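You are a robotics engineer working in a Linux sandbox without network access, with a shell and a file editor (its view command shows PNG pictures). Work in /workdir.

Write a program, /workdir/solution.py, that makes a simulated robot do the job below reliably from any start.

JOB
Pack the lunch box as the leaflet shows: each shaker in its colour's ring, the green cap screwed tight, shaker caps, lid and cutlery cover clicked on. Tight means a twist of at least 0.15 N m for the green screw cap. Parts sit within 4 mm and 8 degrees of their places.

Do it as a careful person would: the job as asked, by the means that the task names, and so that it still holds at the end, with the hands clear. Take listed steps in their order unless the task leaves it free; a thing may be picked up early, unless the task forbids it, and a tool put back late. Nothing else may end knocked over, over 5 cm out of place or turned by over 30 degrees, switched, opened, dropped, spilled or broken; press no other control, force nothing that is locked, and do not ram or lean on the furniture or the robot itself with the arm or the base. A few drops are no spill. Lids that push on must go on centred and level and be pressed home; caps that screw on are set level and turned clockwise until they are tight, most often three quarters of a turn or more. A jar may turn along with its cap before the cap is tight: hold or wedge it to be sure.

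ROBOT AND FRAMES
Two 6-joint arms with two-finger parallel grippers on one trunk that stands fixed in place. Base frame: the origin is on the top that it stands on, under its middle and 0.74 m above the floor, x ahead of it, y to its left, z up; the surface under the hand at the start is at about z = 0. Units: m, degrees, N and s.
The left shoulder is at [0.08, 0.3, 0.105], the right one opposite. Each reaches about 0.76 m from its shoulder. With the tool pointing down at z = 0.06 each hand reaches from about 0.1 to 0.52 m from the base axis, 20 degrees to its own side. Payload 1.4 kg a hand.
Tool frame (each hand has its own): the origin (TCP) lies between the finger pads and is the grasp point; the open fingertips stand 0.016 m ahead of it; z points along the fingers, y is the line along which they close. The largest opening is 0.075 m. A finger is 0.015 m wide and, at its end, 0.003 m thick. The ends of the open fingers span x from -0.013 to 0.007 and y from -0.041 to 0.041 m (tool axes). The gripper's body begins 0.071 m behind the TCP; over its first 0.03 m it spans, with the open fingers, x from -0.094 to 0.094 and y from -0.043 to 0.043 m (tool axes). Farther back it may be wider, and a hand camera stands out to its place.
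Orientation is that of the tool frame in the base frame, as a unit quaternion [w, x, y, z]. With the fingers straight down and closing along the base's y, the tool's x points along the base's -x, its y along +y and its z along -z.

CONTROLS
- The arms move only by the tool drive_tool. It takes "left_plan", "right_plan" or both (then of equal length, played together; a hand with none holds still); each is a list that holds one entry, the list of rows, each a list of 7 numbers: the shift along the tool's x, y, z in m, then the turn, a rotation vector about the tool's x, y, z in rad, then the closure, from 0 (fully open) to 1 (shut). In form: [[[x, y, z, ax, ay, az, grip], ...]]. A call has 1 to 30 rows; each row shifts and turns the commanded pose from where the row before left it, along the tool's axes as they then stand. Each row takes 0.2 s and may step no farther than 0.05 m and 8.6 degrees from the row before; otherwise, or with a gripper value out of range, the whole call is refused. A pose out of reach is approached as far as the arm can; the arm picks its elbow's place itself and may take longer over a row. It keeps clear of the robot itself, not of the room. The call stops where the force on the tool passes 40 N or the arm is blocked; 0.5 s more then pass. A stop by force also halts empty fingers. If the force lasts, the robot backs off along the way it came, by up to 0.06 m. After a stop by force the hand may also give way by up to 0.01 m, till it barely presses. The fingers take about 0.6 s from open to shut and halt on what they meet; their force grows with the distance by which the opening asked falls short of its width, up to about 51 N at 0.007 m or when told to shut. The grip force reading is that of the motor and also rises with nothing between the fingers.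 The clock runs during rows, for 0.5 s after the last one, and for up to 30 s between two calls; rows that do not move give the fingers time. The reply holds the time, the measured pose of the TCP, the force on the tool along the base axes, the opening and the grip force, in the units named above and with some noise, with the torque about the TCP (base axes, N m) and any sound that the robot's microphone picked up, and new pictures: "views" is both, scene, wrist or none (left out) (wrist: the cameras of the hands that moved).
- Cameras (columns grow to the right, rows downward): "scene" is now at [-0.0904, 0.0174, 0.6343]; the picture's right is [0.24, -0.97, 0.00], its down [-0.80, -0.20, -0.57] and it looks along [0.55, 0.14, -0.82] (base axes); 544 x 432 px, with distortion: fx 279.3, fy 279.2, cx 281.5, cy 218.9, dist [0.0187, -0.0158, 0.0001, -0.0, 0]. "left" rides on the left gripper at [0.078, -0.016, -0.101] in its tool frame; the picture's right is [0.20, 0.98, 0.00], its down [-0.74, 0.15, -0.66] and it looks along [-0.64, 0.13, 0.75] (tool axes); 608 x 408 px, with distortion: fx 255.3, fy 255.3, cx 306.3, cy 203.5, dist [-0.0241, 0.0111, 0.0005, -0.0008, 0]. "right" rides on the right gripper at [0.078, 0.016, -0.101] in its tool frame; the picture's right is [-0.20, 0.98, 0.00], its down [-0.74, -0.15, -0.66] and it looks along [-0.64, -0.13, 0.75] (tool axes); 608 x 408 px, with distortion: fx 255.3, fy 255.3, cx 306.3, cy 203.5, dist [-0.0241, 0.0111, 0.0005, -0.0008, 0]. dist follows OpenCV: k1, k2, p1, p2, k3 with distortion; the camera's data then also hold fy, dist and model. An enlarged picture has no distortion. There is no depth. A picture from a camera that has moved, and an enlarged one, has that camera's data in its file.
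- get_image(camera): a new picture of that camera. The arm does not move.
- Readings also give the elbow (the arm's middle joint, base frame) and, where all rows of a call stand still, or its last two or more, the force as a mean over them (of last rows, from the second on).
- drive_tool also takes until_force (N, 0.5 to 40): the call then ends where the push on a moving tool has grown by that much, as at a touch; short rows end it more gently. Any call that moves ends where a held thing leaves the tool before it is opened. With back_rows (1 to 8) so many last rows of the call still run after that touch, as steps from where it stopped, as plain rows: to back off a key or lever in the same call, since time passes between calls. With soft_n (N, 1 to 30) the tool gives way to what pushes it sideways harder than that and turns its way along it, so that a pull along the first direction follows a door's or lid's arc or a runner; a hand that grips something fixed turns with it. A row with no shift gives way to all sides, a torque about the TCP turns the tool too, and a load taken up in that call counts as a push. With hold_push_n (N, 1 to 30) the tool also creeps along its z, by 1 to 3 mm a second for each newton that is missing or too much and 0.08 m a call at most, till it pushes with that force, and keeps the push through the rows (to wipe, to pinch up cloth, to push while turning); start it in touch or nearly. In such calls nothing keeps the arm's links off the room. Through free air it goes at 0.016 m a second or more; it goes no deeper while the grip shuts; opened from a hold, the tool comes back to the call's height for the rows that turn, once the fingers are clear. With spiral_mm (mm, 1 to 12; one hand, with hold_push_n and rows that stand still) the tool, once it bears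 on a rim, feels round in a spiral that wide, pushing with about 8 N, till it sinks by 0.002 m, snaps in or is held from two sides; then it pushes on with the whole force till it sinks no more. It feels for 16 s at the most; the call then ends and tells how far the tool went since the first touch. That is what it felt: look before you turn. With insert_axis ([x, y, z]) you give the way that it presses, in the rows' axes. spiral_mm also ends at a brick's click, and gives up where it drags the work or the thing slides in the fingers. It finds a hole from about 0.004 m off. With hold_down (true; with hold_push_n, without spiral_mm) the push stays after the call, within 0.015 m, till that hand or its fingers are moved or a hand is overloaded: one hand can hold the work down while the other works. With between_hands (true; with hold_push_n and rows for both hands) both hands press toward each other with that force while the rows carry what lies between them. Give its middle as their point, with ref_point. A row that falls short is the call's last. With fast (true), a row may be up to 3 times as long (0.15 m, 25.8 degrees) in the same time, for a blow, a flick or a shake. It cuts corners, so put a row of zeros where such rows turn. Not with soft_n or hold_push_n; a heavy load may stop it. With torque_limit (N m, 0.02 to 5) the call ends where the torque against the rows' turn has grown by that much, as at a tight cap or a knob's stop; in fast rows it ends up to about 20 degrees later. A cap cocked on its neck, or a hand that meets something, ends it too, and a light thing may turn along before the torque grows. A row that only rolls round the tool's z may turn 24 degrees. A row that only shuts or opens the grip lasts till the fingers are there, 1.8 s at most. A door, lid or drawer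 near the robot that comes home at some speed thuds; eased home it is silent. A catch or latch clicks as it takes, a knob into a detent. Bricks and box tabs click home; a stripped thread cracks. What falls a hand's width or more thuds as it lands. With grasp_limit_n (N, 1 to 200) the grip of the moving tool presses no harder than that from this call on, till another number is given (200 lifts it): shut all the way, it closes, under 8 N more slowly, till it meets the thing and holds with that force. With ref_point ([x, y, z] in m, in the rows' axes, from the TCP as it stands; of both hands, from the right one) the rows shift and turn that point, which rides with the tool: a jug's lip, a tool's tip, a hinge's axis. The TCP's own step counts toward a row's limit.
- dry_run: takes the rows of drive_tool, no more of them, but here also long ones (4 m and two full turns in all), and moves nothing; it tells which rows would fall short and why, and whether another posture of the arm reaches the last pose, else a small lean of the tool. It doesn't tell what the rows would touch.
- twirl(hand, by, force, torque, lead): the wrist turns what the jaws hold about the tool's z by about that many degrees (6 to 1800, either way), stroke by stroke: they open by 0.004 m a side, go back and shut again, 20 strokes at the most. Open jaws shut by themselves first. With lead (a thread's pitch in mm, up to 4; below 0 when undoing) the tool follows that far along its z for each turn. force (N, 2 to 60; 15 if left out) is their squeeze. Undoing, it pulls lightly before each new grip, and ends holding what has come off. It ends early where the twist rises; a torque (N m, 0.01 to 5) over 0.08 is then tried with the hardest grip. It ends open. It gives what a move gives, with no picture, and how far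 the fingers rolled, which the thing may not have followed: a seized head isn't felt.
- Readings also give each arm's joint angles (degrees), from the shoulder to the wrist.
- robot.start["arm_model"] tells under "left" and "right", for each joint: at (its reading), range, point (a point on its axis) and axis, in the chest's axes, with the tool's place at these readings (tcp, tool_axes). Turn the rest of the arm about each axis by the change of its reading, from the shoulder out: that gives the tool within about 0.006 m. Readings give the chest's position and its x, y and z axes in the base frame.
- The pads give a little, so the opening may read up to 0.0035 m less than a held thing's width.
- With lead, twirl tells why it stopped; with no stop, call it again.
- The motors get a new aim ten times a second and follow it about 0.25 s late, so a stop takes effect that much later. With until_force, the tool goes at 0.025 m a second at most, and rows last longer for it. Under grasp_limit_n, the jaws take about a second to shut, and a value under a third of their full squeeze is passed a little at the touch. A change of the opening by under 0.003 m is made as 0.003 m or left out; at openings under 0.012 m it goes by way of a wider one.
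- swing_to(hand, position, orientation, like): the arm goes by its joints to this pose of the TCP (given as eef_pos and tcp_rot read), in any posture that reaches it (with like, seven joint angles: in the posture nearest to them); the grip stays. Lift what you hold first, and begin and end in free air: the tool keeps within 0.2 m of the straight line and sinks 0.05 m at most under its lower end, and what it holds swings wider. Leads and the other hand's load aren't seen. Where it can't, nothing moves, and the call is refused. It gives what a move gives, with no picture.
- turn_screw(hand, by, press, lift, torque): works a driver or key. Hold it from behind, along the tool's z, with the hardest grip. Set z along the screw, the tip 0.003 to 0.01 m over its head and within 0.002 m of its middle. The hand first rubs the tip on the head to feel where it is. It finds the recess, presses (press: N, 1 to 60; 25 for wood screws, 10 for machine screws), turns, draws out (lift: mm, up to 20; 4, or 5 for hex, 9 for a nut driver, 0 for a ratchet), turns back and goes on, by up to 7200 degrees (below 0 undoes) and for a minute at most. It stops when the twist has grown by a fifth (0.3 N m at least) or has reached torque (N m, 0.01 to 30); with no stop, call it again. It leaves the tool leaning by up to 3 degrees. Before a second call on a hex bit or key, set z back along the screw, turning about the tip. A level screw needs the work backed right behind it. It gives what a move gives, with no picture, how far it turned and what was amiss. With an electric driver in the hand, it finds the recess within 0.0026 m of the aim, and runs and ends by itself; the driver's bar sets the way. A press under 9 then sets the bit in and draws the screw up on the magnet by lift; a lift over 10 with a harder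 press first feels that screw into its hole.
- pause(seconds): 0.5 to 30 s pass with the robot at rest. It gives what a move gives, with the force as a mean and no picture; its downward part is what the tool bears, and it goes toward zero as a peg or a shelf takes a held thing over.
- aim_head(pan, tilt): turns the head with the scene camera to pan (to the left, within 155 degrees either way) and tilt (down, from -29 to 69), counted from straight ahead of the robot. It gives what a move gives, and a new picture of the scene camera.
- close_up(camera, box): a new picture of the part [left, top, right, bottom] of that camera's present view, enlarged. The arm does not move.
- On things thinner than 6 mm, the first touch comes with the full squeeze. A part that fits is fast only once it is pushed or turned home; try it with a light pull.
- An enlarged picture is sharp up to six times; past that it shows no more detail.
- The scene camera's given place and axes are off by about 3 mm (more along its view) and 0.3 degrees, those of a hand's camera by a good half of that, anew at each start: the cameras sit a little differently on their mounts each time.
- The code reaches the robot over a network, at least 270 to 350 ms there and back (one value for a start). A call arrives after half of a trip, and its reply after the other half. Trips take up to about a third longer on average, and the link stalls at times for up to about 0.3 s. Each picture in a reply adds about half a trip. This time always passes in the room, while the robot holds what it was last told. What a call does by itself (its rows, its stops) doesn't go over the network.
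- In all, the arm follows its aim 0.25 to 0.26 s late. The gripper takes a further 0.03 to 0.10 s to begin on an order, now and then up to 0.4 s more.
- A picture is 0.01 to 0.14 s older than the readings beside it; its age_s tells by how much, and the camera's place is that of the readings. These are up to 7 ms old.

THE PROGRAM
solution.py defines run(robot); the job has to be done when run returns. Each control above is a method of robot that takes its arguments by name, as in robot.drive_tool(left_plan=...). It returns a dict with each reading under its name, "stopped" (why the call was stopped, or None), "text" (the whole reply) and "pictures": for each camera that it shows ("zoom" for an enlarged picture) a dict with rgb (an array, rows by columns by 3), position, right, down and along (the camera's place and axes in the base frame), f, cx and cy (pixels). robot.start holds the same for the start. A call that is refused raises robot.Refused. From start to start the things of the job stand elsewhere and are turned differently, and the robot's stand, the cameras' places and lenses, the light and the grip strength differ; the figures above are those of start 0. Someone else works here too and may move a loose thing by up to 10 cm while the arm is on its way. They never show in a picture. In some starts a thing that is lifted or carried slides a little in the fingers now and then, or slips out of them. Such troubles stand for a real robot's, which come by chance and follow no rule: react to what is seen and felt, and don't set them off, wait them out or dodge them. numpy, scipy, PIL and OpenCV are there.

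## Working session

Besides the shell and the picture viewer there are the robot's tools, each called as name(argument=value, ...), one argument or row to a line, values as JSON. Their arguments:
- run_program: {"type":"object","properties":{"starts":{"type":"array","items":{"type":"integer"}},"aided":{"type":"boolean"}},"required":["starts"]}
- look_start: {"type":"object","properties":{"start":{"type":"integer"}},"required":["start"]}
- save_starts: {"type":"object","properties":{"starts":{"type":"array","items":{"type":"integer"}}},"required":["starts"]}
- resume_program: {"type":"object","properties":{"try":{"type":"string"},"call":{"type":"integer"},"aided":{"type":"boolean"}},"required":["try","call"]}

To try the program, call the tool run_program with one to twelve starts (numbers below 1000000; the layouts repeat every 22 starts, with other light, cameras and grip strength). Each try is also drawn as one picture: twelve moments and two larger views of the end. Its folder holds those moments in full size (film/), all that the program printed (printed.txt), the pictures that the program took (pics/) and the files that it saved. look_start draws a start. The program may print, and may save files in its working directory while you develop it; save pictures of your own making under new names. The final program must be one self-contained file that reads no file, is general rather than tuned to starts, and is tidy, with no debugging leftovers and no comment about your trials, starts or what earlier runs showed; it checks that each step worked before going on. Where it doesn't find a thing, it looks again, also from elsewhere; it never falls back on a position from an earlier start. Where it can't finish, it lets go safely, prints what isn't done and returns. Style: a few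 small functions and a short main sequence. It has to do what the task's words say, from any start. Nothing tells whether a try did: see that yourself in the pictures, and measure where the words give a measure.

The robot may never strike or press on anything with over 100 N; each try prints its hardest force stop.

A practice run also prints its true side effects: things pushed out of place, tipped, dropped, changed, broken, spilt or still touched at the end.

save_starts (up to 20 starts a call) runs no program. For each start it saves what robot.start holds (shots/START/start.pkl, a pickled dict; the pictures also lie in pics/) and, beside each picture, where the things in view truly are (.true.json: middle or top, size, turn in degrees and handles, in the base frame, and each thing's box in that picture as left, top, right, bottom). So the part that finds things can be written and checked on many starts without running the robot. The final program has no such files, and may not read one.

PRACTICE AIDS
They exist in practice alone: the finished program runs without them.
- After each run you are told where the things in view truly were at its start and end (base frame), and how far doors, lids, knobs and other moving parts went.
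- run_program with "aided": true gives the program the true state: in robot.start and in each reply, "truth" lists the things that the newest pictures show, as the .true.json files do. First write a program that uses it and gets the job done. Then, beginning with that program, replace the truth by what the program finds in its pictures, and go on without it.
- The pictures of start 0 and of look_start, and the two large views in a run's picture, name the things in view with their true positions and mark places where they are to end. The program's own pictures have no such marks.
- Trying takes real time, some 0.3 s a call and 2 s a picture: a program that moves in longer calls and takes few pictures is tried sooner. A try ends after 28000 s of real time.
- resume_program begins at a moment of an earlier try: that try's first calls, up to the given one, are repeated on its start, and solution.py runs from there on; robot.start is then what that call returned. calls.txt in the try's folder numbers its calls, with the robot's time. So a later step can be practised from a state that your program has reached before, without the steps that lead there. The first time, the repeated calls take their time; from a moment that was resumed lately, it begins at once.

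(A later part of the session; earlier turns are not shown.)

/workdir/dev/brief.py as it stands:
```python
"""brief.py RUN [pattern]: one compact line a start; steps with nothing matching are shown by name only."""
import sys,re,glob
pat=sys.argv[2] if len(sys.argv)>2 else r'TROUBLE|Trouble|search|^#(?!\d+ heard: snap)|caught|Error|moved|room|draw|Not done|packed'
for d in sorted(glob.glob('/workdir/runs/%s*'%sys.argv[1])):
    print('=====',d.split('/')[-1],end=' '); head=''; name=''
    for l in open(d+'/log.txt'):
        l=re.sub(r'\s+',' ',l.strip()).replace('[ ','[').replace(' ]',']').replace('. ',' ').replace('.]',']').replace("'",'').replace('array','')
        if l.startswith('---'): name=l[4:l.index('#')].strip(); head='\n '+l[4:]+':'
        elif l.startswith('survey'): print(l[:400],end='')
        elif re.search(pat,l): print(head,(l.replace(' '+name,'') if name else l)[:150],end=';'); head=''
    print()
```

run_program(
  starts=[20,42,43,64,65,86,87,108,223,224,226,230],
  aided=true,
)

```text
start 20: the program ran to its end; ended at 1249 s after 588 calls; force stops 0; side effects: none; picture: runs/046_start20/film.png
truly, at the start (base frame, m): lunch box middle [0.253, 0.581, 0.021], turned -160.0 degrees; long divider middle [0.485, 0.44, 0.024], turned -94.0 degrees; short divider middle [0.441, 0.443, 0.024], turned -94.0 degrees; ice pack middle [0.291, 0.218, 0.018], turned 177.0 degrees; frittata square middle [0.569, 0.203, 0.015], turned -160.0 degrees; frittata square middle [0.157, 0.219, 0.015], turned -65.0 degrees; orange tomato middle [0.329, 0.375, 0.012], turned -101.0 degrees; orange tomato middle [0.509, 0.138, 0.018], turned 83.0 degrees; orange tomato middle [0.398, 0.05, 0.012], turned -51.0 degrees; dressing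 pot middle [0.288, 0.093, 0.022], turned 121.0 degrees; salt shaker middle [0.096, 0.421, 0.022], turned -27.0 degrees; pepper shaker middle [0.384, 0.326, 0.022], turned -154.0 degrees; travel fork middle [0.426, 0.695, 0.016], turned -97.0 degrees; travel spoon middle [0.479, 0.689, 0.016], turned -97.0 degrees; green screw cap middle [0.564, 0.089, 0.008], turned 98.0 degrees; white shaker cap middle [0.163, 0.442, 0.006], turned 108.0 degrees
truly, at the end (base frame, m): lunch box middle [0.252, 0.58, 0.021], turned -161.0 degrees; frittata square middle [0.269, 0.622, 0.019], turned -160.0 degrees; frittata square middle [0.317, 0.64, 0.019], turned -71.0 degrees; dressing pot middle [0.288, 0.093, 0.022], turned 121.0 degrees; travel spoon middle [0.479, 0.689, 0.016], turned -97.0 degrees; green screw cap middle [0.564, 0.089, 0.008], turned 98.0 degrees; black shaker cap middle [0.277, 0.412, 0.006], turned 109.0 degrees; lunch box lid middle [0.169, 0.88, 0.02], turned 178.0 degrees; cutlery cover middle [0.492, 0.896, 0.011], turned 17.0 degrees
calls 588 t 1249.2 cpu 68 MB 477

start 42: the program ran to its end; ended at 2349 s after 1107 calls; force stops 0; side effects: none; picture: runs/046_start42/film.png
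truly, at the start (base frame, m): lunch box middle [0.253, 0.581, 0.021], turned -160.0 degrees; long divider middle [0.485, 0.44, 0.024], turned -94.0 degrees; short divider middle [0.441, 0.443, 0.024], turned -94.0 degrees; ice pack middle [0.291, 0.218, 0.018], turned 177.0 degrees; frittata square middle [0.569, 0.203, 0.015], turned -160.0 degrees; frittata square middle [0.157, 0.219, 0.015], turned -65.0 degrees; orange tomato middle [0.329, 0.375, 0.012], turned -101.0 degrees; orange tomato middle [0.509, 0.138, 0.018], turned 83.0 degrees; orange tomato middle [0.398, 0.05, 0.012], turned -51.0 degrees; dressing pot middle [0.288, 0.093, 0.022], turned 121.0 degrees; salt shaker middle [0.096, 0.421, 0.022], turned -27.0 degrees; pepper shaker middle [0.384, 0.326, 0.022], turned -154.0 degrees; travel fork middle [0.426, 0.695, 0.016], turned -97.0 degrees; travel spoon middle [0.479, 0.689, 0.016], turned -97.0 degrees; green screw cap middle [0.564, 0.089, 0.008], turned 98.0 degrees; white shaker cap middle [0.163, 0.442, 0.006], turned 108.0 degrees
truly, at the end (base frame, m): lunch box middle [0.226, 0.534, 0.021], turned -178.0 degrees; travel fork middle [0.224, 0.545, 0.063], turned 180.0 degrees; travel spoon middle [0.228, 0.519, 0.063], turned 179.0 degrees; lunch box lid middle [0.226, 0.534, 0.054], turned -178.0 degrees; cutlery cover middle [0.226, 0.534, 0.077], turned 2.0 degrees
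calls 1107 t 2348.8 cpu 81 MB 459

start 43: the program ran to its end; ended at 2098 s after 966 calls; force stops 0; side effects: none; picture: runs/046_start43/film.png
truly, at the start (base frame, m): lunch box middle [0.305, 0.381, 0.021], turned -93.0 degrees; long divider middle [0.475, 0.369, 0.024], turned -86.0 degrees; short divider middle [0.432, 0.366, 0.024], turned -86.0 degrees; ice pack middle [0.152, 0.161, 0.018], turned 49.0 degrees; frittata square middle [0.241, 0.104, 0.015], turned -106.0 degrees; frittata square middle [0.406, 0.194, 0.021], turned 110.0 degrees; orange tomato middle [0.297, 0.097, 0.012], turned 109.0 degrees; orange tomato middle [0.323, 0.039, 0.012], turned -83.0 degrees; orange tomato middle [0.573, 0.091, 0.012], turned -64.0 degrees; dressing pot middle [0.111, 0.417, 0.022], turned 144.0 degrees; salt shaker middle [0.309, 0.176, 0.022], turned -22.0 degrees; pepper shaker middle [0.084, 0.046, 0.022], turned -99.0 degrees; travel fork middle [0.435, 0.576, 0.016], turned -89.0 degrees; travel spoon middle [0.488, 0.577, 0.016], turned -89.0 degrees; green screw cap middle [0.258, -0.008, 0.008], turned 0.0 degrees; white shaker cap middle [0.518, -0.057, 0.006], turned -59.0 degrees
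truly, at the end (base frame, m): lunch box middle [0.3, 0.375, 0.021], turned -93.0 degrees; travel fork middle [0.289, 0.375, 0.063], turned -93.0 degrees; travel spoon middle [0.313, 0.374, 0.063], turned -93.0 degrees; lunch box lid middle [0.3, 0.375, 0.054], turned 87.0 degrees; cutlery cover middle [0.3, 0.375, 0.077], turned 86.0 degrees; tomato dish middle [0.24, -0.765, 0.005], turned -90.0 degrees; serving platter middle [0.365, -0.49, 0.008], turned -90.0 degrees; frittata wedge middle [0.272, -0.28, 0.025], turned 0.0 degrees; cutlery rest middle [0.461, 0.579, 0.006], turned -89.0 degrees
calls 966 t 2097.4 cpu 66 MB 441

start 64: the program ran to its end; ended at 1943 s after 876 calls; force stops 0; side effects: none; picture: runs/046_start64/film.png
truly, at the start (base frame, m): lunch box middle [0.253, 0.581, 0.021], turned -160.0 degrees; long divider middle [0.485, 0.44, 0.024], turned -94.0 degrees; short divider middle [0.441, 0.443, 0.024], turned -94.0 degrees; ice pack middle [0.291, 0.218, 0.018], turned 177.0 degrees; frittata square middle [0.569, 0.203, 0.015], turned -160.0 degrees; frittata square middle [0.157, 0.219, 0.015], turned -65.0 degrees; orange tomato middle [0.329, 0.375, 0.012], turned -101.0 degrees; orange tomato middle [0.509, 0.138, 0.018], turned 83.0 degrees; orange tomato middle [0.398, 0.05, 0.012], turned -51.0 degrees; dressing pot middle [0.288, 0.093, 0.022], turned 121.0 degrees; salt shaker middle [0.096, 0.421, 0.022], turned -27.0 degrees; pepper shaker middle [0.384, 0.326, 0.022], turned -154.0 degrees; travel fork middle [0.426, 0.695, 0.016], turned -97.0 degrees; travel spoon middle [0.479, 0.689, 0.016], turned -97.0 degrees; green screw cap middle [0.564, 0.089, 0.008], turned 98.0 degrees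; white shaker cap middle [0.163, 0.442, 0.006], turned 108.0 degrees
truly, at the end (base frame, m): lunch box middle [0.251, 0.58, 0.021], turned -161.0 degrees; frittata square middle [0.269, 0.624, 0.019], turned -161.0 degrees; frittata square middle [0.315, 0.64, 0.019], turned -70.0 degrees; dressing pot middle [0.288, 0.093, 0.022], turned 121.0 degrees; travel spoon middle [0.479, 0.689, 0.016], turned -97.0 degrees; green screw cap middle [0.564, 0.089, 0.008], turned 98.0 degrees; black shaker cap middle [0.277, 0.412, 0.006], turned 109.0 degrees; lunch box lid middle [0.135, 0.81, 0.02], turned 178.0 degrees; cutlery cover middle [0.492, 0.896, 0.011], turned 17.0 degrees
calls 876 t 1942.4 cpu 105 MB 481

start 65: the program ran to its end; ended at 2518 s after 1022 calls; force stops 0; side effects: none; picture: runs/046_start65/film.png
truly, at the start (base frame, m): lunch box middle [0.305, 0.381, 0.021], turned -93.0 degrees; long divider middle [0.475, 0.369, 0.024], turned -86.0 degrees; short divider middle [0.432, 0.366, 0.024], turned -86.0 degrees; ice pack middle [0.152, 0.161, 0.018], turned 49.0 degrees; frittata square middle [0.241, 0.104, 0.015], turned -106.0 degrees; frittata square middle [0.406, 0.194, 0.021], turned 110.0 degrees; orange tomato middle [0.297, 0.097, 0.012], turned 109.0 degrees; orange tomato middle [0.323, 0.039, 0.012], turned -83.0 degrees; orange tomato middle [0.573, 0.091, 0.012], turned -64.0 degrees; dressing pot middle [0.111, 0.417, 0.022], turned 144.0 degrees; salt shaker middle [0.309, 0.176, 0.022], turned -22.0 degrees; pepper shaker middle [0.084, 0.046, 0.022], turned -99.0 degrees; travel fork middle [0.435, 0.576, 0.016], turned -89.0 degrees; travel spoon middle [0.488, 0.577, 0.016],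 turned -89.0 degrees; green screw cap middle [0.258, -0.008, 0.008], turned 0.0 degrees; white shaker cap middle [0.518, -0.057, 0.006], turned -59.0 degrees
truly, at the end (base frame, m): lunch box middle [0.305, 0.381, 0.021], turned -93.0 degrees; long divider middle [0.126, 0.565, 0.002], turned -91.0 degrees; short divider middle [0.433, 0.366, 0.024], turned -86.0 degrees; ice pack middle [0.152, 0.161, 0.018], turned 49.0 degrees; frittata square middle [0.241, 0.104, 0.015], turned -106.0 degrees; frittata square middle [0.406, 0.194, 0.021], turned 110.0 degrees; orange tomato middle [0.297, 0.097, 0.012], turned 109.0 degrees; orange tomato middle [0.323, 0.039, 0.012], turned -83.0 degrees; orange tomato middle [0.573, 0.091, 0.012], turned -64.0 degrees; salt shaker middle [0.309, 0.176, 0.022], turned -22.0 degrees; pepper shaker middle [0.084, 0.046, 0.022], turned -99.0 degrees; travel fork middle [0.435, 0.576, 0.016], turned -89.0 degrees; travel spoon middle [0.488, 0.577, 0.016], turned -89.0 degrees; green screw cap middle [0.258, -0.008, 0.008], turned 0.0 degrees; white shaker cap middle [0.518, -0.057, 0.006], turned -59.0 degrees; black shaker cap middle [0.149, -0.048, 0.006], turned -5.0 degrees
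calls 1022 t 2517.6 cpu 103 MB 483

start 86: the program ran to its end; ended at 2156 s after 970 calls; force stops 0; side effects: none; picture: runs/046_start86/film.png
truly, at the start (base frame, m): lunch box middle [0.253, 0.581, 0.021], turned -160.0 degrees; long divider middle [0.485, 0.44, 0.024], turned -94.0 degrees; short divider middle [0.441, 0.443, 0.024], turned -94.0 degrees; ice pack middle [0.291, 0.218, 0.018], turned 177.0 degrees; frittata square middle [0.569, 0.203, 0.015], turned -160.0 degrees; frittata square middle [0.157, 0.219, 0.015], turned -65.0 degrees; orange tomato middle [0.329, 0.375, 0.012], turned -101.0 degrees; orange tomato middle [0.509, 0.138, 0.018], turned 83.0 degrees; orange tomato middle [0.398, 0.05, 0.012], turned -51.0 degrees; dressing pot middle [0.288, 0.093, 0.022], turned 121.0 degrees; salt shaker middle [0.096, 0.421, 0.022], turned -27.0 degrees; pepper shaker middle [0.384, 0.326, 0.022], turned -154.0 degrees; travel fork middle [0.426, 0.695, 0.016], turned -97.0 degrees; travel spoon middle [0.479, 0.689, 0.016], turned -97.0 degrees; green screw cap middle [0.564, 0.089, 0.008], turned 98.0 degrees; white shaker cap middle [0.163, 0.442, 0.006], turned 108.0 degrees
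truly, at the end (base frame, m): lunch box middle [0.235, 0.558, 0.021], turned -180.0 degrees; long divider middle [0.235, 0.558, 0.022], turned -179.0 degrees; ice pack middle [0.29, 0.522, 0.022], turned -180.0 degrees; dressing pot middle [0.288, 0.093, 0.022], turned 121.0 degrees; salt shaker middle [0.096, 0.421, 0.022], turned -27.0 degrees; travel fork middle [0.426, 0.695, 0.016], turned -97.0 degrees; travel spoon middle [0.479, 0.689, 0.016], turned -97.0 degrees; green screw cap middle [0.564, 0.089, 0.008], turned 98.0 degrees; white shaker cap middle [0.163, 0.442, 0.006], turned 108.0 degrees; black shaker cap middle [0.277, 0.412, 0.006], turned 109.0 degrees; lunch box lid middle [0.135, 0.81, 0.02], turned 178.0 degrees; cutlery cover middle [0.492, 0.896, 0.011], turned 17.0 degrees; frittata wedge middle [0.272, -0.02, 0.025], turned 0.0 degrees; frittata wedge middle [0.272, -0.1, 0.025], turned 0.0 degrees; frittata plate middle [0.4, 0.215, 0.003], turned -90.0 degrees; frittata wedge middle [0.404, -0.02, 0.025], turned 180.0 degrees
calls 970 t 2156.1 cpu 142 MB 479

start 87: the program ran to its end; ended at 2018 s after 925 calls; force stops 0; side effects: none; picture: runs/046_start87/film.png
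truly, at the start (base frame, m): lunch box middle [0.305, 0.381, 0.021], turned -93.0 degrees; long divider middle [0.475, 0.369, 0.024], turned -86.0 degrees; short divider middle [0.432, 0.366, 0.024], turned -86.0 degrees; ice pack middle [0.152, 0.161, 0.018], turned 49.0 degrees; frittata square middle [0.241, 0.104, 0.015], turned -106.0 degrees; frittata square middle [0.406, 0.194, 0.021], turned 110.0 degrees; orange tomato middle [0.297, 0.097, 0.012], turned 109.0 degrees; orange tomato middle [0.323, 0.039, 0.012], turned -83.0 degrees; orange tomato middle [0.573, 0.091, 0.012], turned -64.0 degrees; dressing pot middle [0.111, 0.417, 0.022], turned 144.0 degrees; salt shaker middle [0.309, 0.176, 0.022], turned -22.0 degrees; pepper shaker middle [0.084, 0.046, 0.022], turned -99.0 degrees; travel fork middle [0.435, 0.576, 0.016], turned -89.0 degrees; travel spoon middle [0.488, 0.577, 0.016], turned -89.0 degrees; green screw cap middle [0.258, -0.008, 0.008], turned 0.0 degrees; white shaker cap middle [0.518, -0.057, 0.006], turned -59.0 degrees
truly, at the end (base frame, m): lunch box middle [0.304, 0.378, 0.021], turned -93.0 degrees; travel fork middle [0.29, 0.378, 0.063], turned -93.0 degrees; travel spoon middle [0.316, 0.38, 0.063], turned -93.0 degrees; lunch box lid middle [0.304, 0.378, 0.054], turned 87.0 degrees; cutlery cover middle [0.304, 0.378, 0.077], turned 87.0 degrees; tomato dish middle [0.24, -0.765, 0.005], turned -90.0 degrees; serving platter middle [0.365, -0.49, 0.008], turned -90.0 degrees; frittata wedge middle [0.272, -0.28, 0.025], turned 0.0 degrees; cutlery rest middle [0.461, 0.579, 0.006], turned -89.0 degrees
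calls 925 t 2017.5 cpu 67 MB 445

start 108: the program ran to its end; ended at 1286 s after 591 calls; force stops 0; side effects: none; picture: runs/046_start108/film.png
truly, at the start (base frame, m): lunch box middle [0.253, 0.581, 0.021], turned -160.0 degrees; long divider middle [0.485, 0.44, 0.024], turned -94.0 degrees; short divider middle [0.441, 0.443, 0.024], turned -94.0 degrees; ice pack middle [0.291, 0.218, 0.018], turned 177.0 degrees; frittata square middle [0.569, 0.203, 0.015], turned -160.0 degrees; frittata square middle [0.157, 0.219, 0.015], turned -65.0 degrees; orange tomato middle [0.329, 0.375, 0.012], turned -101.0 degrees; orange tomato middle [0.509, 0.138, 0.018], turned 83.0 degrees; orange tomato middle [0.398, 0.05, 0.012], turned -51.0 degrees; dressing pot middle [0.288, 0.093, 0.022], turned 121.0 degrees; salt shaker middle [0.096, 0.421, 0.022], turned -27.0 degrees; pepper shaker middle [0.384, 0.326, 0.022], turned -154.0 degrees; travel fork middle [0.426, 0.695, 0.016], turned -97.0 degrees; travel spoon middle [0.479, 0.689, 0.016], turned -97.0 degrees; green screw cap middle [0.564, 0.089, 0.008], turned 98.0 degrees; white shaker cap middle [0.163, 0.442, 0.006], turned 108.0 degrees
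truly, at the end (base frame, m): lunch box middle [0.252, 0.58, 0.021], turned -161.0 degrees; frittata square middle [0.269, 0.623, 0.019], turned -161.0 degrees; frittata square middle [0.317, 0.639, 0.019], turned -70.0 degrees; dressing pot middle [0.288, 0.093, 0.022], turned 121.0 degrees; travel spoon middle [0.479, 0.689, 0.016], turned -97.0 degrees; green screw cap middle [0.564, 0.089, 0.008], turned 98.0 degrees; black shaker cap middle [0.277, 0.412, 0.006], turned 109.0 degrees; lunch box lid middle [0.135, 0.81, 0.02], turned 178.0 degrees; cutlery cover middle [0.492, 0.896, 0.011], turned 17.0 degrees
calls 591 t 1286.3 cpu 68 MB 476

start 223: the program ran to its end; ended at 1844 s after 885 calls; force stops 0; side effects: none; picture: runs/046_start223/film.png
truly, at the start (base frame, m): lunch box middle [0.219, 0.464, 0.021], turned -167.0 degrees; long divider middle [0.471, 0.482, 0.024], turned -107.0 degrees; short divider middle [0.428, 0.495, 0.024], turned -107.0 degrees; ice pack middle [0.284, 0.17, 0.018], turned -4.0 degrees; frittata square middle [0.312, 0.263, 0.015], turned -162.0 degrees; frittata square middle [0.408, 0.111, 0.015], turned 111.0 degrees; orange tomato middle [0.62, 0.237, 0.012], turned 167.0 degrees; orange tomato middle [0.394, 0.047, 0.012], turned 168.0 degrees; orange tomato middle [0.26, 0.099, 0.012], turned -144.0 degrees; dressing pot middle [0.171, 0.191, 0.022], turned 12.0 degrees; salt shaker middle [0.337, 0.332, 0.022], turned -86.0 degrees; pepper shaker middle [0.593, 0.096, 0.022], turned -176.0 degrees; travel fork middle [0.44, 0.699, 0.016], turned -74.0 degrees; travel spoon middle [0.491, 0.714, 0.016], turned -74.0 degrees; green screw cap middle [0.165, 0.274, 0.008], turned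 176.0 degrees; white shaker cap middle [0.193, 0.044, 0.006], turned 159.0 degrees
truly, at the end (base frame, m): lunch box middle [0.208, 0.483, 0.021], turned 166.0 degrees; travel fork middle [0.209, 0.494, 0.063], turned 165.0 degrees; travel spoon middle [0.204, 0.47, 0.063], turned 166.0 degrees; lunch box lid middle [0.208, 0.483, 0.054], turned -14.0 degrees; cutlery cover middle [0.208, 0.483, 0.077], turned 166.0 degrees; tomato dish middle [0.24, -0.665, 0.005], turned -90.0 degrees; serving platter middle [0.365, -0.39, 0.008], turned -90.0 degrees
calls 885 t 1843.6 cpu 63 MB 269

start 224: the program ran to its end; ended at 1797 s after 811 calls; force stops 0; side effects: none; picture: runs/046_start224/film.png
truly, at the start (base frame, m): lunch box middle [0.323, -0.131, 0.021], turned -89.0 degrees; long divider middle [0.481, -0.174, 0.024], turned -83.0 degrees; short divider middle [0.437, -0.179, 0.024], turned -83.0 degrees; ice pack middle [0.291, -0.365, 0.018], turned -176.0 degrees; frittata square middle [0.414, -0.292, 0.019], turned 11.0 degrees; frittata square middle [0.343, -0.516, 0.015], turned -14.0 degrees; orange tomato middle [0.406, -0.363, 0.018], turned 130.0 degrees; orange tomato middle [0.309, -0.305, 0.012], turned -150.0 degrees; orange tomato middle [0.55, -0.412, 0.012], turned 149.0 degrees; dressing pot middle [0.104, -0.026, 0.022], turned 83.0 degrees; salt shaker middle [0.082, -0.518, 0.022], turned -61.0 degrees; pepper shaker middle [0.246, -0.465, 0.022], turned 57.0 degrees; travel fork middle [0.421, 0.079, 0.016], turned -92.0 degrees; travel spoon middle [0.474, 0.077, 0.016], turned -92.0 degrees; green screw cap middle [0.146, -0.41, 0.008], turned -77.0 degrees; white shaker cap middle [0.528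, -0.525, 0.006], turned -170.0 degrees
truly, at the end (base frame, m): lunch box middle [0.322, -0.134, 0.021], turned -90.0 degrees; travel fork middle [0.309, -0.135, 0.063], turned -89.0 degrees; travel spoon middle [0.334, -0.134, 0.063], turned -90.0 degrees; lunch box lid middle [0.322, -0.134, 0.054], turned 91.0 degrees; cutlery cover middle [0.322, -0.134, 0.077], turned 91.0 degrees; frittata wedge middle [0.272, -0.62, 0.025], turned 0.0 degrees; frittata wedge middle [0.272, -0.78, 0.025], turned 0.0 degrees; frittata board middle [0.338, -0.7, 0.006], turned -90.0 degrees; frittata plate middle [0.4, -0.385, 0.003], turned -90.0 degrees
truly, parts that move: green gift box right inner wall turns from 90 (shut) to 0 (open) degrees: 0 at the start, 0 to 0 on the way, 0 at the end; green gift box right lid wing turns from 90 (shut) to 0 (open) degrees: 0 at the start, 0 to 0 on the way, 0 at the end
calls 811 t 1797.1 cpu 59 MB 298

start 226: the program ran to its end; ended at 1795 s after 848 calls; force stops 0; side effects: none; picture: runs/046_start226/film.png
truly, at the start (base frame, m): lunch box middle [0.251, 0.362, 0.021], turned 132.0 degrees; long divider middle [0.483, 0.363, 0.024], turned -84.0 degrees; short divider middle [0.439, 0.358, 0.024], turned -84.0 degrees; ice pack middle [0.172, 0.15, 0.018], turned -169.0 degrees; frittata square middle [0.381, 0.096, 0.021], turned -40.0 degrees; frittata square middle [0.463, -0.032, 0.015], turned 157.0 degrees; orange tomato middle [0.469, 0.131, 0.018], turned 25.0 degrees; orange tomato middle [0.644, 0.079, 0.012], turned -162.0 degrees; orange tomato middle [0.425, 0.237, 0.012], turned -26.0 degrees; dressing pot middle [0.285, -0.048, 0.022], turned 94.0 degrees; salt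 shaker middle [0.063, 0.064, 0.022], turned 171.0 degrees; pepper shaker middle [0.124, -0.032, 0.022], turned -144.0 degrees; travel fork middle [0.416, 0.583, 0.016], turned -87.0 degrees; travel spoon middle [0.469, 0.586, 0.016], turned -87.0 degrees; green screw cap middle [0.332, 0.19, 0.008], turned -88.0 degrees; white shaker cap middle [0.275, 0.078, 0.006], turned -115.0 degrees
truly, at the end (base frame, m): lunch box middle [0.269, 0.378, 0.021], turned 122.0 degrees; travel fork middle [0.279, 0.384, 0.063], turned 121.0 degrees; travel spoon middle [0.259, 0.371, 0.063], turned 122.0 degrees; lunch box lid middle [0.269, 0.378, 0.054], turned 122.0 degrees; cutlery cover middle [0.269, 0.378, 0.077], turned -58.0 degrees; tomato dish middle [0.24, -0.765, 0.005], turned -90.0 degrees; serving platter middle [0.365, -0.49, 0.008], turned -90.0 degrees; cutlery rest middle [0.442, 0.587, 0.006], turned -87.0 degrees
calls 848 t 1794.7 cpu 57 MB 329

start 230: the program ran to its end; ended at 1819 s after 854 calls; force stops 0; side effects: none; picture: runs/046_start230/film.png
truly, at the start (base frame, m): lunch box middle [0.292, 0.152, 0.021], turned -89.0 degrees; long divider middle [0.502, 0.14, 0.024], turned -84.0 degrees; short divider middle [0.458, 0.135, 0.024], turned -84.0 degrees; ice pack middle [0.277, -0.083, 0.018], turned -99.0 degrees; frittata square middle [0.562, -0.211, 0.015], turned -156.0 degrees; frittata square middle [0.41, 0.046, 0.015], turned -3.0 degrees; orange tomato middle [0.077, 0.041, 0.012], turned -155.0 degrees; orange tomato middle [0.507, -0.044, 0.018], turned -38.0 degrees; orange tomato middle [0.43, -0.238, 0.012], turned 21.0 degrees; dressing pot middle [0.117, -0.108, 0.022], turned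 65.0 degrees; salt shaker middle [0.159, 0.146, 0.022], turned 16.0 degrees; pepper shaker middle [0.282, -0.004, 0.022], turned 26.0 degrees; travel fork middle [0.454, 0.36, 0.016], turned -85.0 degrees; travel spoon middle [0.506, 0.365, 0.016], turned -85.0 degrees; green screw cap middle [0.17, -0.206, 0.008], turned -71.0 degrees; white shaker cap middle [0.231, -0.234, 0.006], turned -77.0 degrees
truly, at the end (base frame, m): lunch box middle [0.287, 0.152, 0.021], turned -89.0 degrees; travel fork middle [0.273, 0.152, 0.063], turned -89.0 degrees; travel spoon middle [0.3, 0.152, 0.063], turned -89.0 degrees; lunch box lid middle [0.287, 0.152, 0.054], turned 91.0 degrees; cutlery cover middle [0.287, 0.152, 0.077], turned -89.0 degrees; frittata wedge middle [0.272, -0.48, 0.025], turned 0.0 degrees; frittata wedge middle [0.272, -0.4, 0.025], turned 0.0 degrees; frittata wedge middle [0.404, -0.48, 0.025], turned 180.0 degrees; frittata wedge middle [0.272, -0.32, 0.025], turned 0.0 degrees; frittata board middle [0.338, -0.4, 0.006], turned -90.0 degrees; serving platter middle [0.365, -0.69, 0.008], turned -90.0 degrees; frittata wedge middle [0.404, -0.4, 0.025], turned 180.0 degrees; pepper tin middle [0.16, 0.845, 0.009], turned 4.0 degrees
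calls 854 t 1819.2 cpu 61 MB 297
```

```bash
cd /workdir; python3 dev/brief.py 046 | cut -c1-520
```

```text
===== 046_start108 survey (([-2.4, -3.9]), {cover: ([4., -0., 0., -0]), frittata 2: ([410., -15., -2., -5]), tomato 3: ([110., 88., 5., 0]), salt shaker: ([587., 301., 0., 0])})
 frittata 1 # 234: #238 left hand out of reach, approached as far as the arm can: row 6 (row 6: the arm would meet the robots body; short by 0.007 m and 2.0 degrees); Trouble: the left arm was stopped: out of reach;
 frittata 1 # 239: #243 left hand out of reach, approached as far as the arm can: row 6 (row 6: the arm would meet the robots body; short by 0.008 m and 7.0 degrees); Trouble: the left arm was stopped: out of reach;
 frittata 1 # 244: #248 left hand out of reach, approached as far as the arm can: row 6 (row 6: the arm would meet the robots body; short by 0.007 m and 7.0 degrees); Trouble: the left arm was stopped: out of reach;
 salt shaker # 507: Trouble: no hand can get at the;
 salt shaker # 507: Trouble: no hand can get at the;
 salt shaker # 589: Trouble: no hand can get at the;
 salt shaker # 589: Trouble: no hand can get at the;
 salt shaker # 589: Trouble: no hand can get at the;
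 salt shaker # 589: Trouble: no hand can get at the;
 salt shaker # 589: Trouble: no hand can get at the;
 salt shaker # 589: Trouble: no hand can get at the;
 salt shaker # 589: Trouble: no hand can get at the;
 salt shaker # 589: Trouble: no hand can get at the; Not done:, pot, black cap, white cap, green cap, lid, spoon, fork, cover;
===== 046_start20 survey (([-2 , -0.6]), {lid: ([-34., -69., 0., -0]), frittata 2: ([412., -15., -2., -5]), tomato 2: ([112., 89., 5., 0]), salt shaker: ([110., 640., 0., 0])})
 frittata 1 # 227: #231 left hand out of reach, approached as far as the arm can: row 6 (row 6: the arm would meet the robots body; short by 0.007 m and 2.0 degrees); Trouble: the left arm was stopped: out of reach;
 frittata 1 # 232: #236 left hand out of reach, approached as far as the arm can: row 8 (row 8: the arm would meet the robots body; short by 0.004 m and 7.0 degrees); Trouble: the left arm was stopped: out of reach;
 frittata 1 # 237: #241 left hand out of reach, approached as far as the arm can: row 6 (row 6: the arm would meet the robots body; short by 0.008 m and 7.0 degrees); Trouble: the left arm was stopped: out of reach;
 ice pack # 329: caught [-1.6 0 0.5 -0.1 0.3 0.1];
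 salt shaker # 505: Trouble: no hand can get at the;
 salt shaker # 505: Trouble: no hand can get at the;
 salt shaker # 586: Trouble: no hand can get at the;
 salt shaker # 586: Trouble: no hand can get at the;
 salt shaker # 586: Trouble: no hand can get at the;
 salt shaker # 586: Trouble: no hand can get at the;
 salt shaker # 586: Trouble: no hand can get at the;
 salt shaker # 586: Trouble: no hand can get at the;
 salt shaker # 586: Trouble: no hand can get at the;
 salt shaker # 586: Trouble: no hand can get at the; Not done:, pot, black cap, white cap, green cap, lid, spoon, fork, cover;
===== 046_start223 survey (([0.6, 0.4]), {})
 long divider # 87: room [0 -24 -0 0 -0 -30] [54 0] left 0;
 pepper shaker # 382: #411 STOP stopped in row 3 (left hand): it sank and bears again, or is held from two sides; the commanded pose is now the measured one; #411 the left tool went since the first touch: [0.0, 0.0, -0.0074];
 green cap # 555: #559 left hand out of reach, approached as far as the arm can: row 4 (row 4: the arm would meet the robots body; short by 0.005 m and 0.0 degrees); Trouble: the left arm was stopped: out of reach;
 fork # 751: Trouble: the fingers missed the;
 fork # 767: caught [0.7 1 5.5 0.5 -0.1 0.2]; caught [0.1 0.7 5.4 -0 0 0.2]; caught [0.3 1.2 5.7 0.4 -0.1 0];
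 cover # 841: The lunch box is packed.;
===== 046_start224 survey (([3.2, 5.6]), {lid: ([-26., -41., -0., -1]), white cap: ([5., -0., 0., 0])})
 cover # 737: The lunch box is packed.;
===== 046_start226 survey (([-3.95, -3.1]), {tomato 2: ([-6., -0., -2., 0]), spoon: ([0., 6., -0., 0]), fork: ([0., 6., -0., 0])})
 long divider # 84: room [-12 -36 0 -0 -0 -10] [46 0] left 0;
 tomato 2 # 299: search 0.63 400 [-4.5 0.1 3 0 -0 -0];
 pepper shaker # 365: #392 STOP stopped in row 3 (left hand): it sank and bears again, or is held from two sides; the commanded pose is now the measured one; #392 the left tool went since the first touch: [0.0007, -0.0004, -0.0079];
 salt shaker # 399: #414 STOP stopped in row 11 (left hand): the held thing left the tool; the commanded pose is now the measured one; Trouble: the left arm was stopped: stopped in row 11 (left hand): the held thing left the tool; the commanded pose is now the measured one;
 cover # 799: The lunch box is packed.;
===== 046_start230 survey (([0.85, -4.65]), {lid: ([4., 2., 0., -1])})
 frittata 1 # 156: caught [0.1 0.4 -0.6 -0.1 0 -0.3]; Trouble: the does not sit right;
 cover # 807: The lunch box is packed.;
===== 046_start42 survey (([9 , 7.1]), {salt shaker: ([371., 31., -0., 0])})
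 long divider # 171: room [24 24 -0 0 -0 -20] [41 0] left 0;
 frittata 1 # 252: #262 left hand out of reach, approached as far as the arm can: row 1 (row 1: the arm would meet the robots body; short by 0.004 m and 0.0 degrees); Trouble: the left arm was stopped: out of reach;
 frittata 1 # 263: #265 left hand out of reach, approached as far as the arm can: row 1 (row 1: the arm would meet the robots body; short by 0.005 m and 1.0 degrees); Trouble: the left arm was stopped: out of reach;
 frittata 1 # 266: #270 left hand out of reach, approached as far as the arm can: row 6 (row 6: the arm would meet the robots body; short by 0.007 m and 7.0 degrees); Trouble: the left arm was stopped: out of reach;
 salt shaker # 530: Trouble: the is not where it was;
 lid # 832: draw -2.3245963346819662 [-81 25 86 42 91 -1] [140 749 75] [-55 -95]; moved 0.16 [15.7 10.9 0 -0.2 -0.2 -5.3];
 spoon # 890: moved 0.14 [-4 13.7 0 0 -0 6.6]; Trouble: the left hand cannot get there with the;
 fork # 922: Trouble: the left hand cannot get there with the;
 cover # 956: draw -1.6280964834356146 [-52 55 54 22 94 -87] [438 861 55] [-89 -65]; draw -3.385082170624136 [-65 45 61 47 88 84] [354 793 60] [-85 -69]; #1010 STOP stopped in row 5 (left hand): the held thing left the tool; the commanded pose is now the measured one; Trouble: the left arm was stopped: stopped in row 5 (left hand): the held thing left the tool; the commanded pose is now the measured one;
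 cover # 1011: The lunch box is packed.;
===== 046_start43 survey (([-5.55, -0.65]), {})
 ice pack # 308: #324 STOP stopped in row 9 (left hand): the held thing left the tool; the commanded pose is now the measured one; Trouble: the left arm was stopped: stopped in row 9 (left hand): the held thing left the tool; the commanded pose is now the measured one;
 pepper shaker # 504: #529 the left tool went since the first touch: [-0.0013, 0.0003, 0.0003];
 cover # 907: draw -3.8278129432931474 [-40 50 52 49 92 -93] [481 707 59] [-100 -45]; The lunch box is packed.;
===== 046_start64 survey (([-1.7, -3.2]), {salt shaker: ([-141., -96., 0., 0])})
 frittata 1 # 234: #238 left hand out of reach, approached as far as the arm can: row 6 (row 6: the arm would meet the robots body; short by 0.007 m and 2.0 degrees); Trouble: the left arm was stopped: out of reach;
 frittata 1 # 239: #243 left hand out of reach, approached as far as the arm can: row 6 (row 6: the arm would meet the robots body; short by 0.007 m and 7.0 degrees); Trouble: the left arm was stopped: out of reach;
 frittata 1 # 244: #248 left hand out of reach, approached as far as the arm can: row 6 (row 6: the arm would meet the robots body; short by 0.004 m and 4.0 degrees); Trouble: the left arm was stopped: out of reach;
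 frittata 1 # 249: caught [-0.7 -1 -0.6 -0.2 0.2 0];
 salt shaker # 523: Trouble: the is not where it was;
 salt shaker # 526: Trouble: the is not where it was;
 salt shaker # 614: Trouble: the is not where it was;
 salt shaker # 701: search 0.29 99 [10 -16.1 120.5 126.9 -0.9 -126.9]; Trouble: the is not where it was;
 salt shaker # 789: Trouble: no hand can get at the;
 salt shaker # 874: Trouble: no hand can get at the;
 salt shaker # 874: Trouble: no hand can get at the;
 salt shaker # 874: Trouble: no hand can get at the;
 salt shaker # 874: Trouble: no hand can get at the;
 salt shaker # 874: Trouble: no hand can get at the; Not done:, pot, black cap, white cap, green cap, lid, spoon, fork, cover;
===== 046_start65 survey (([1 , 1.4]), {lid: ([1., 6., 0., 1]), cover: ([1., 10., 0., 0]), white cap: ([-9., 0., -0., 0]), spoon: ([2., 8., -0., 0]), fork: ([2., 8., -0., 0])})
 long divider # 177: caught [-5.1 -2.8 22.9 -1.6 1 -0.4]; caught [-6.4 -3.1 19.2 -1.4 1 -0.4]; caught [-7.6 -2.6 20.8 -1.4 1.4 -0.4]; caught [-6.2 -2.7 19.2 -1.4 1.2 -0.3]; Trouble: the does not go into its place;
 long divider # 335: caught [-6.1 -2.4 19.4 -1.2 1.3 -0.4]; caught [-6.4 -2.2 19.7 -1 1.1 -0.6]; caught [-5.6 -2.4 19 -1.1 1.3 -0.6]; caught [-6 -2 18.9 -1.4 1.2 -0.5]; Trouble: the does not go into its place;
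 long divider # 476: caught [-6.3 -1.7 19.2 -1.1 0.9 -0.5]; #565 STOP stopped in row 6 (left hand): the held thing left the tool; the commanded pose is now the measured one; Trouble: the left arm was stopped: stopped in row 6 (left hand): the held thing left the tool; the commanded pose is now the measured one;
 long divider # 566: Trouble: no hand can get at the;
 long divider # 661: search 0.54 123 [5.6 23.1 0 0 -0 1.1]; Trouble: the fingers missed the;
 long divider # 765: search 0.58 180 [0.2 24.9 -1.6 -3.6 2 0.5]; Trouble: the fingers missed the;
 long divider # 780: Trouble: the is not where it was;
 long divider # 783: Trouble: the is not where it was;
 long divider # 838: Trouble: no hand can get at the;
 long divider # 928: Trouble: no hand can get at the; Not done:, short divider, frittata 1, frittata 2, ice pack, tomato 1, tomato 2, tomato 3, pepper shaker, salt shaker, pot, black cap, white cap, green;
===== 046_start86 survey (([1.6, 2.9]), {cover: ([2., 5., 0., -0]), salt shaker: ([581., 299., 0., 0])})
 long divider # 168: room [24 12 -0 0 -0 -20] [32 0] left 0;
 frittata 1 # 253: #257 left hand out of reach, approached as far as the arm can: row 6 (row 6: the arm would meet the robots body; short by 0.005 m and 2.0 degrees); Trouble: the left arm was stopped: out of reach;
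 frittata 1 # 258: #262 left hand out of reach, approached as far as the arm can: row 6 (row 6: the arm would meet the robots body; short by 0.007 m and 7.0 degrees); Trouble: the left arm was stopped: out of reach;
 frittata 1 # 263: #267 left hand out of reach, approached as far as the arm can: row 8 (row 8: the arm would meet the robots body; short by 0.004 m and 7.0 degrees); Trouble: the left arm was stopped: out of reach;
 salt shaker # 542: Trouble: no hand can get at the;
 salt shaker # 542: search 0.01 113 [0 34.5 11 -171.3 0 0]; Trouble: the is not where it was;
 salt shaker # 625: Trouble: no hand can get at the;
 salt shaker # 704: Trouble: the is not where it was;
 salt shaker # 786: Trouble: the is not where it was;
 salt shaker # 868: #951 right hand out of reach, approached as far as the arm can: row 29 (row 29: the arm would meet the robots body; short by 0.023 m and 4.0 degrees); #951 the right forearm leant on something, up to 8 N; Trouble: the right arm was stopped: out of reach;
 salt shaker # 952: #954 right hand out of reach, approached as far as the arm can: row 3 (row 3: the arm would meet the robots body; short by 0.013 m and 4.0 degrees); #954 the right forearm leant on something, up to 5 N; #955 the right forearm leant on something, up to 4 N; Trouble: the right arm was stopped: out of reach;
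 salt shaker # 955: #957 right hand out of reach, approached as far as the arm can: row 3 (row 3: the arm would meet the robots body; short by 0.017 m and 5.0 degrees); Trouble: the right arm was stopped: out of reach;
 salt shaker # 958: #960 right hand out of reach, approached as far as the arm can: row 3 (row 3: the arm would meet the robots body; short by 0.017 m and 5.0 degrees); Trouble: the right arm was stopped: out of reach;
 salt shaker # 961: #963 right hand out of reach, approached as far as the arm can: row 3 (row 3: the arm would meet the robots body; short by 0.017 m and 5.0 degrees); Trouble: the right arm was stopped: out of reach; #965 right hand out of reach, approached as far as the arm can: row 7 (row 7: the arm would meet the other arm; short by 0.005 m and 2.0 degrees); Trouble: the right arm was stopped: out of reach; #967 right hand out of reach, approached as far as the arm can: row 3 (row 3: the arm would meet the oth
===== 046_start87 survey (([-0.1, 1.2]), {ice pack: ([69., 30., 0., 1]), spoon: ([1., 6., -0., 0]), fork: ([1., 5., -0., 0])})
 frittata 2 # 272: caught [-0.5 2.1 0.1 0.2 -0.2 0];
 ice pack # 320: moved 0.03 [-77.8 28.7 -0.1 0 0 0.3];
 pepper shaker # 446: #472 STOP stopped in row 3 (left hand): it sank and bears again, or is held from two sides; the commanded pose is now the measured one; #472 the left tool went since the first touch: [-0.0005, 0.0009, -0.0078];
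 cover # 870: draw -3.7938538052040087 [-40 50 52 48 91 -93] [486 714 59] [-100 -45]; The lunch box is packed.;
```

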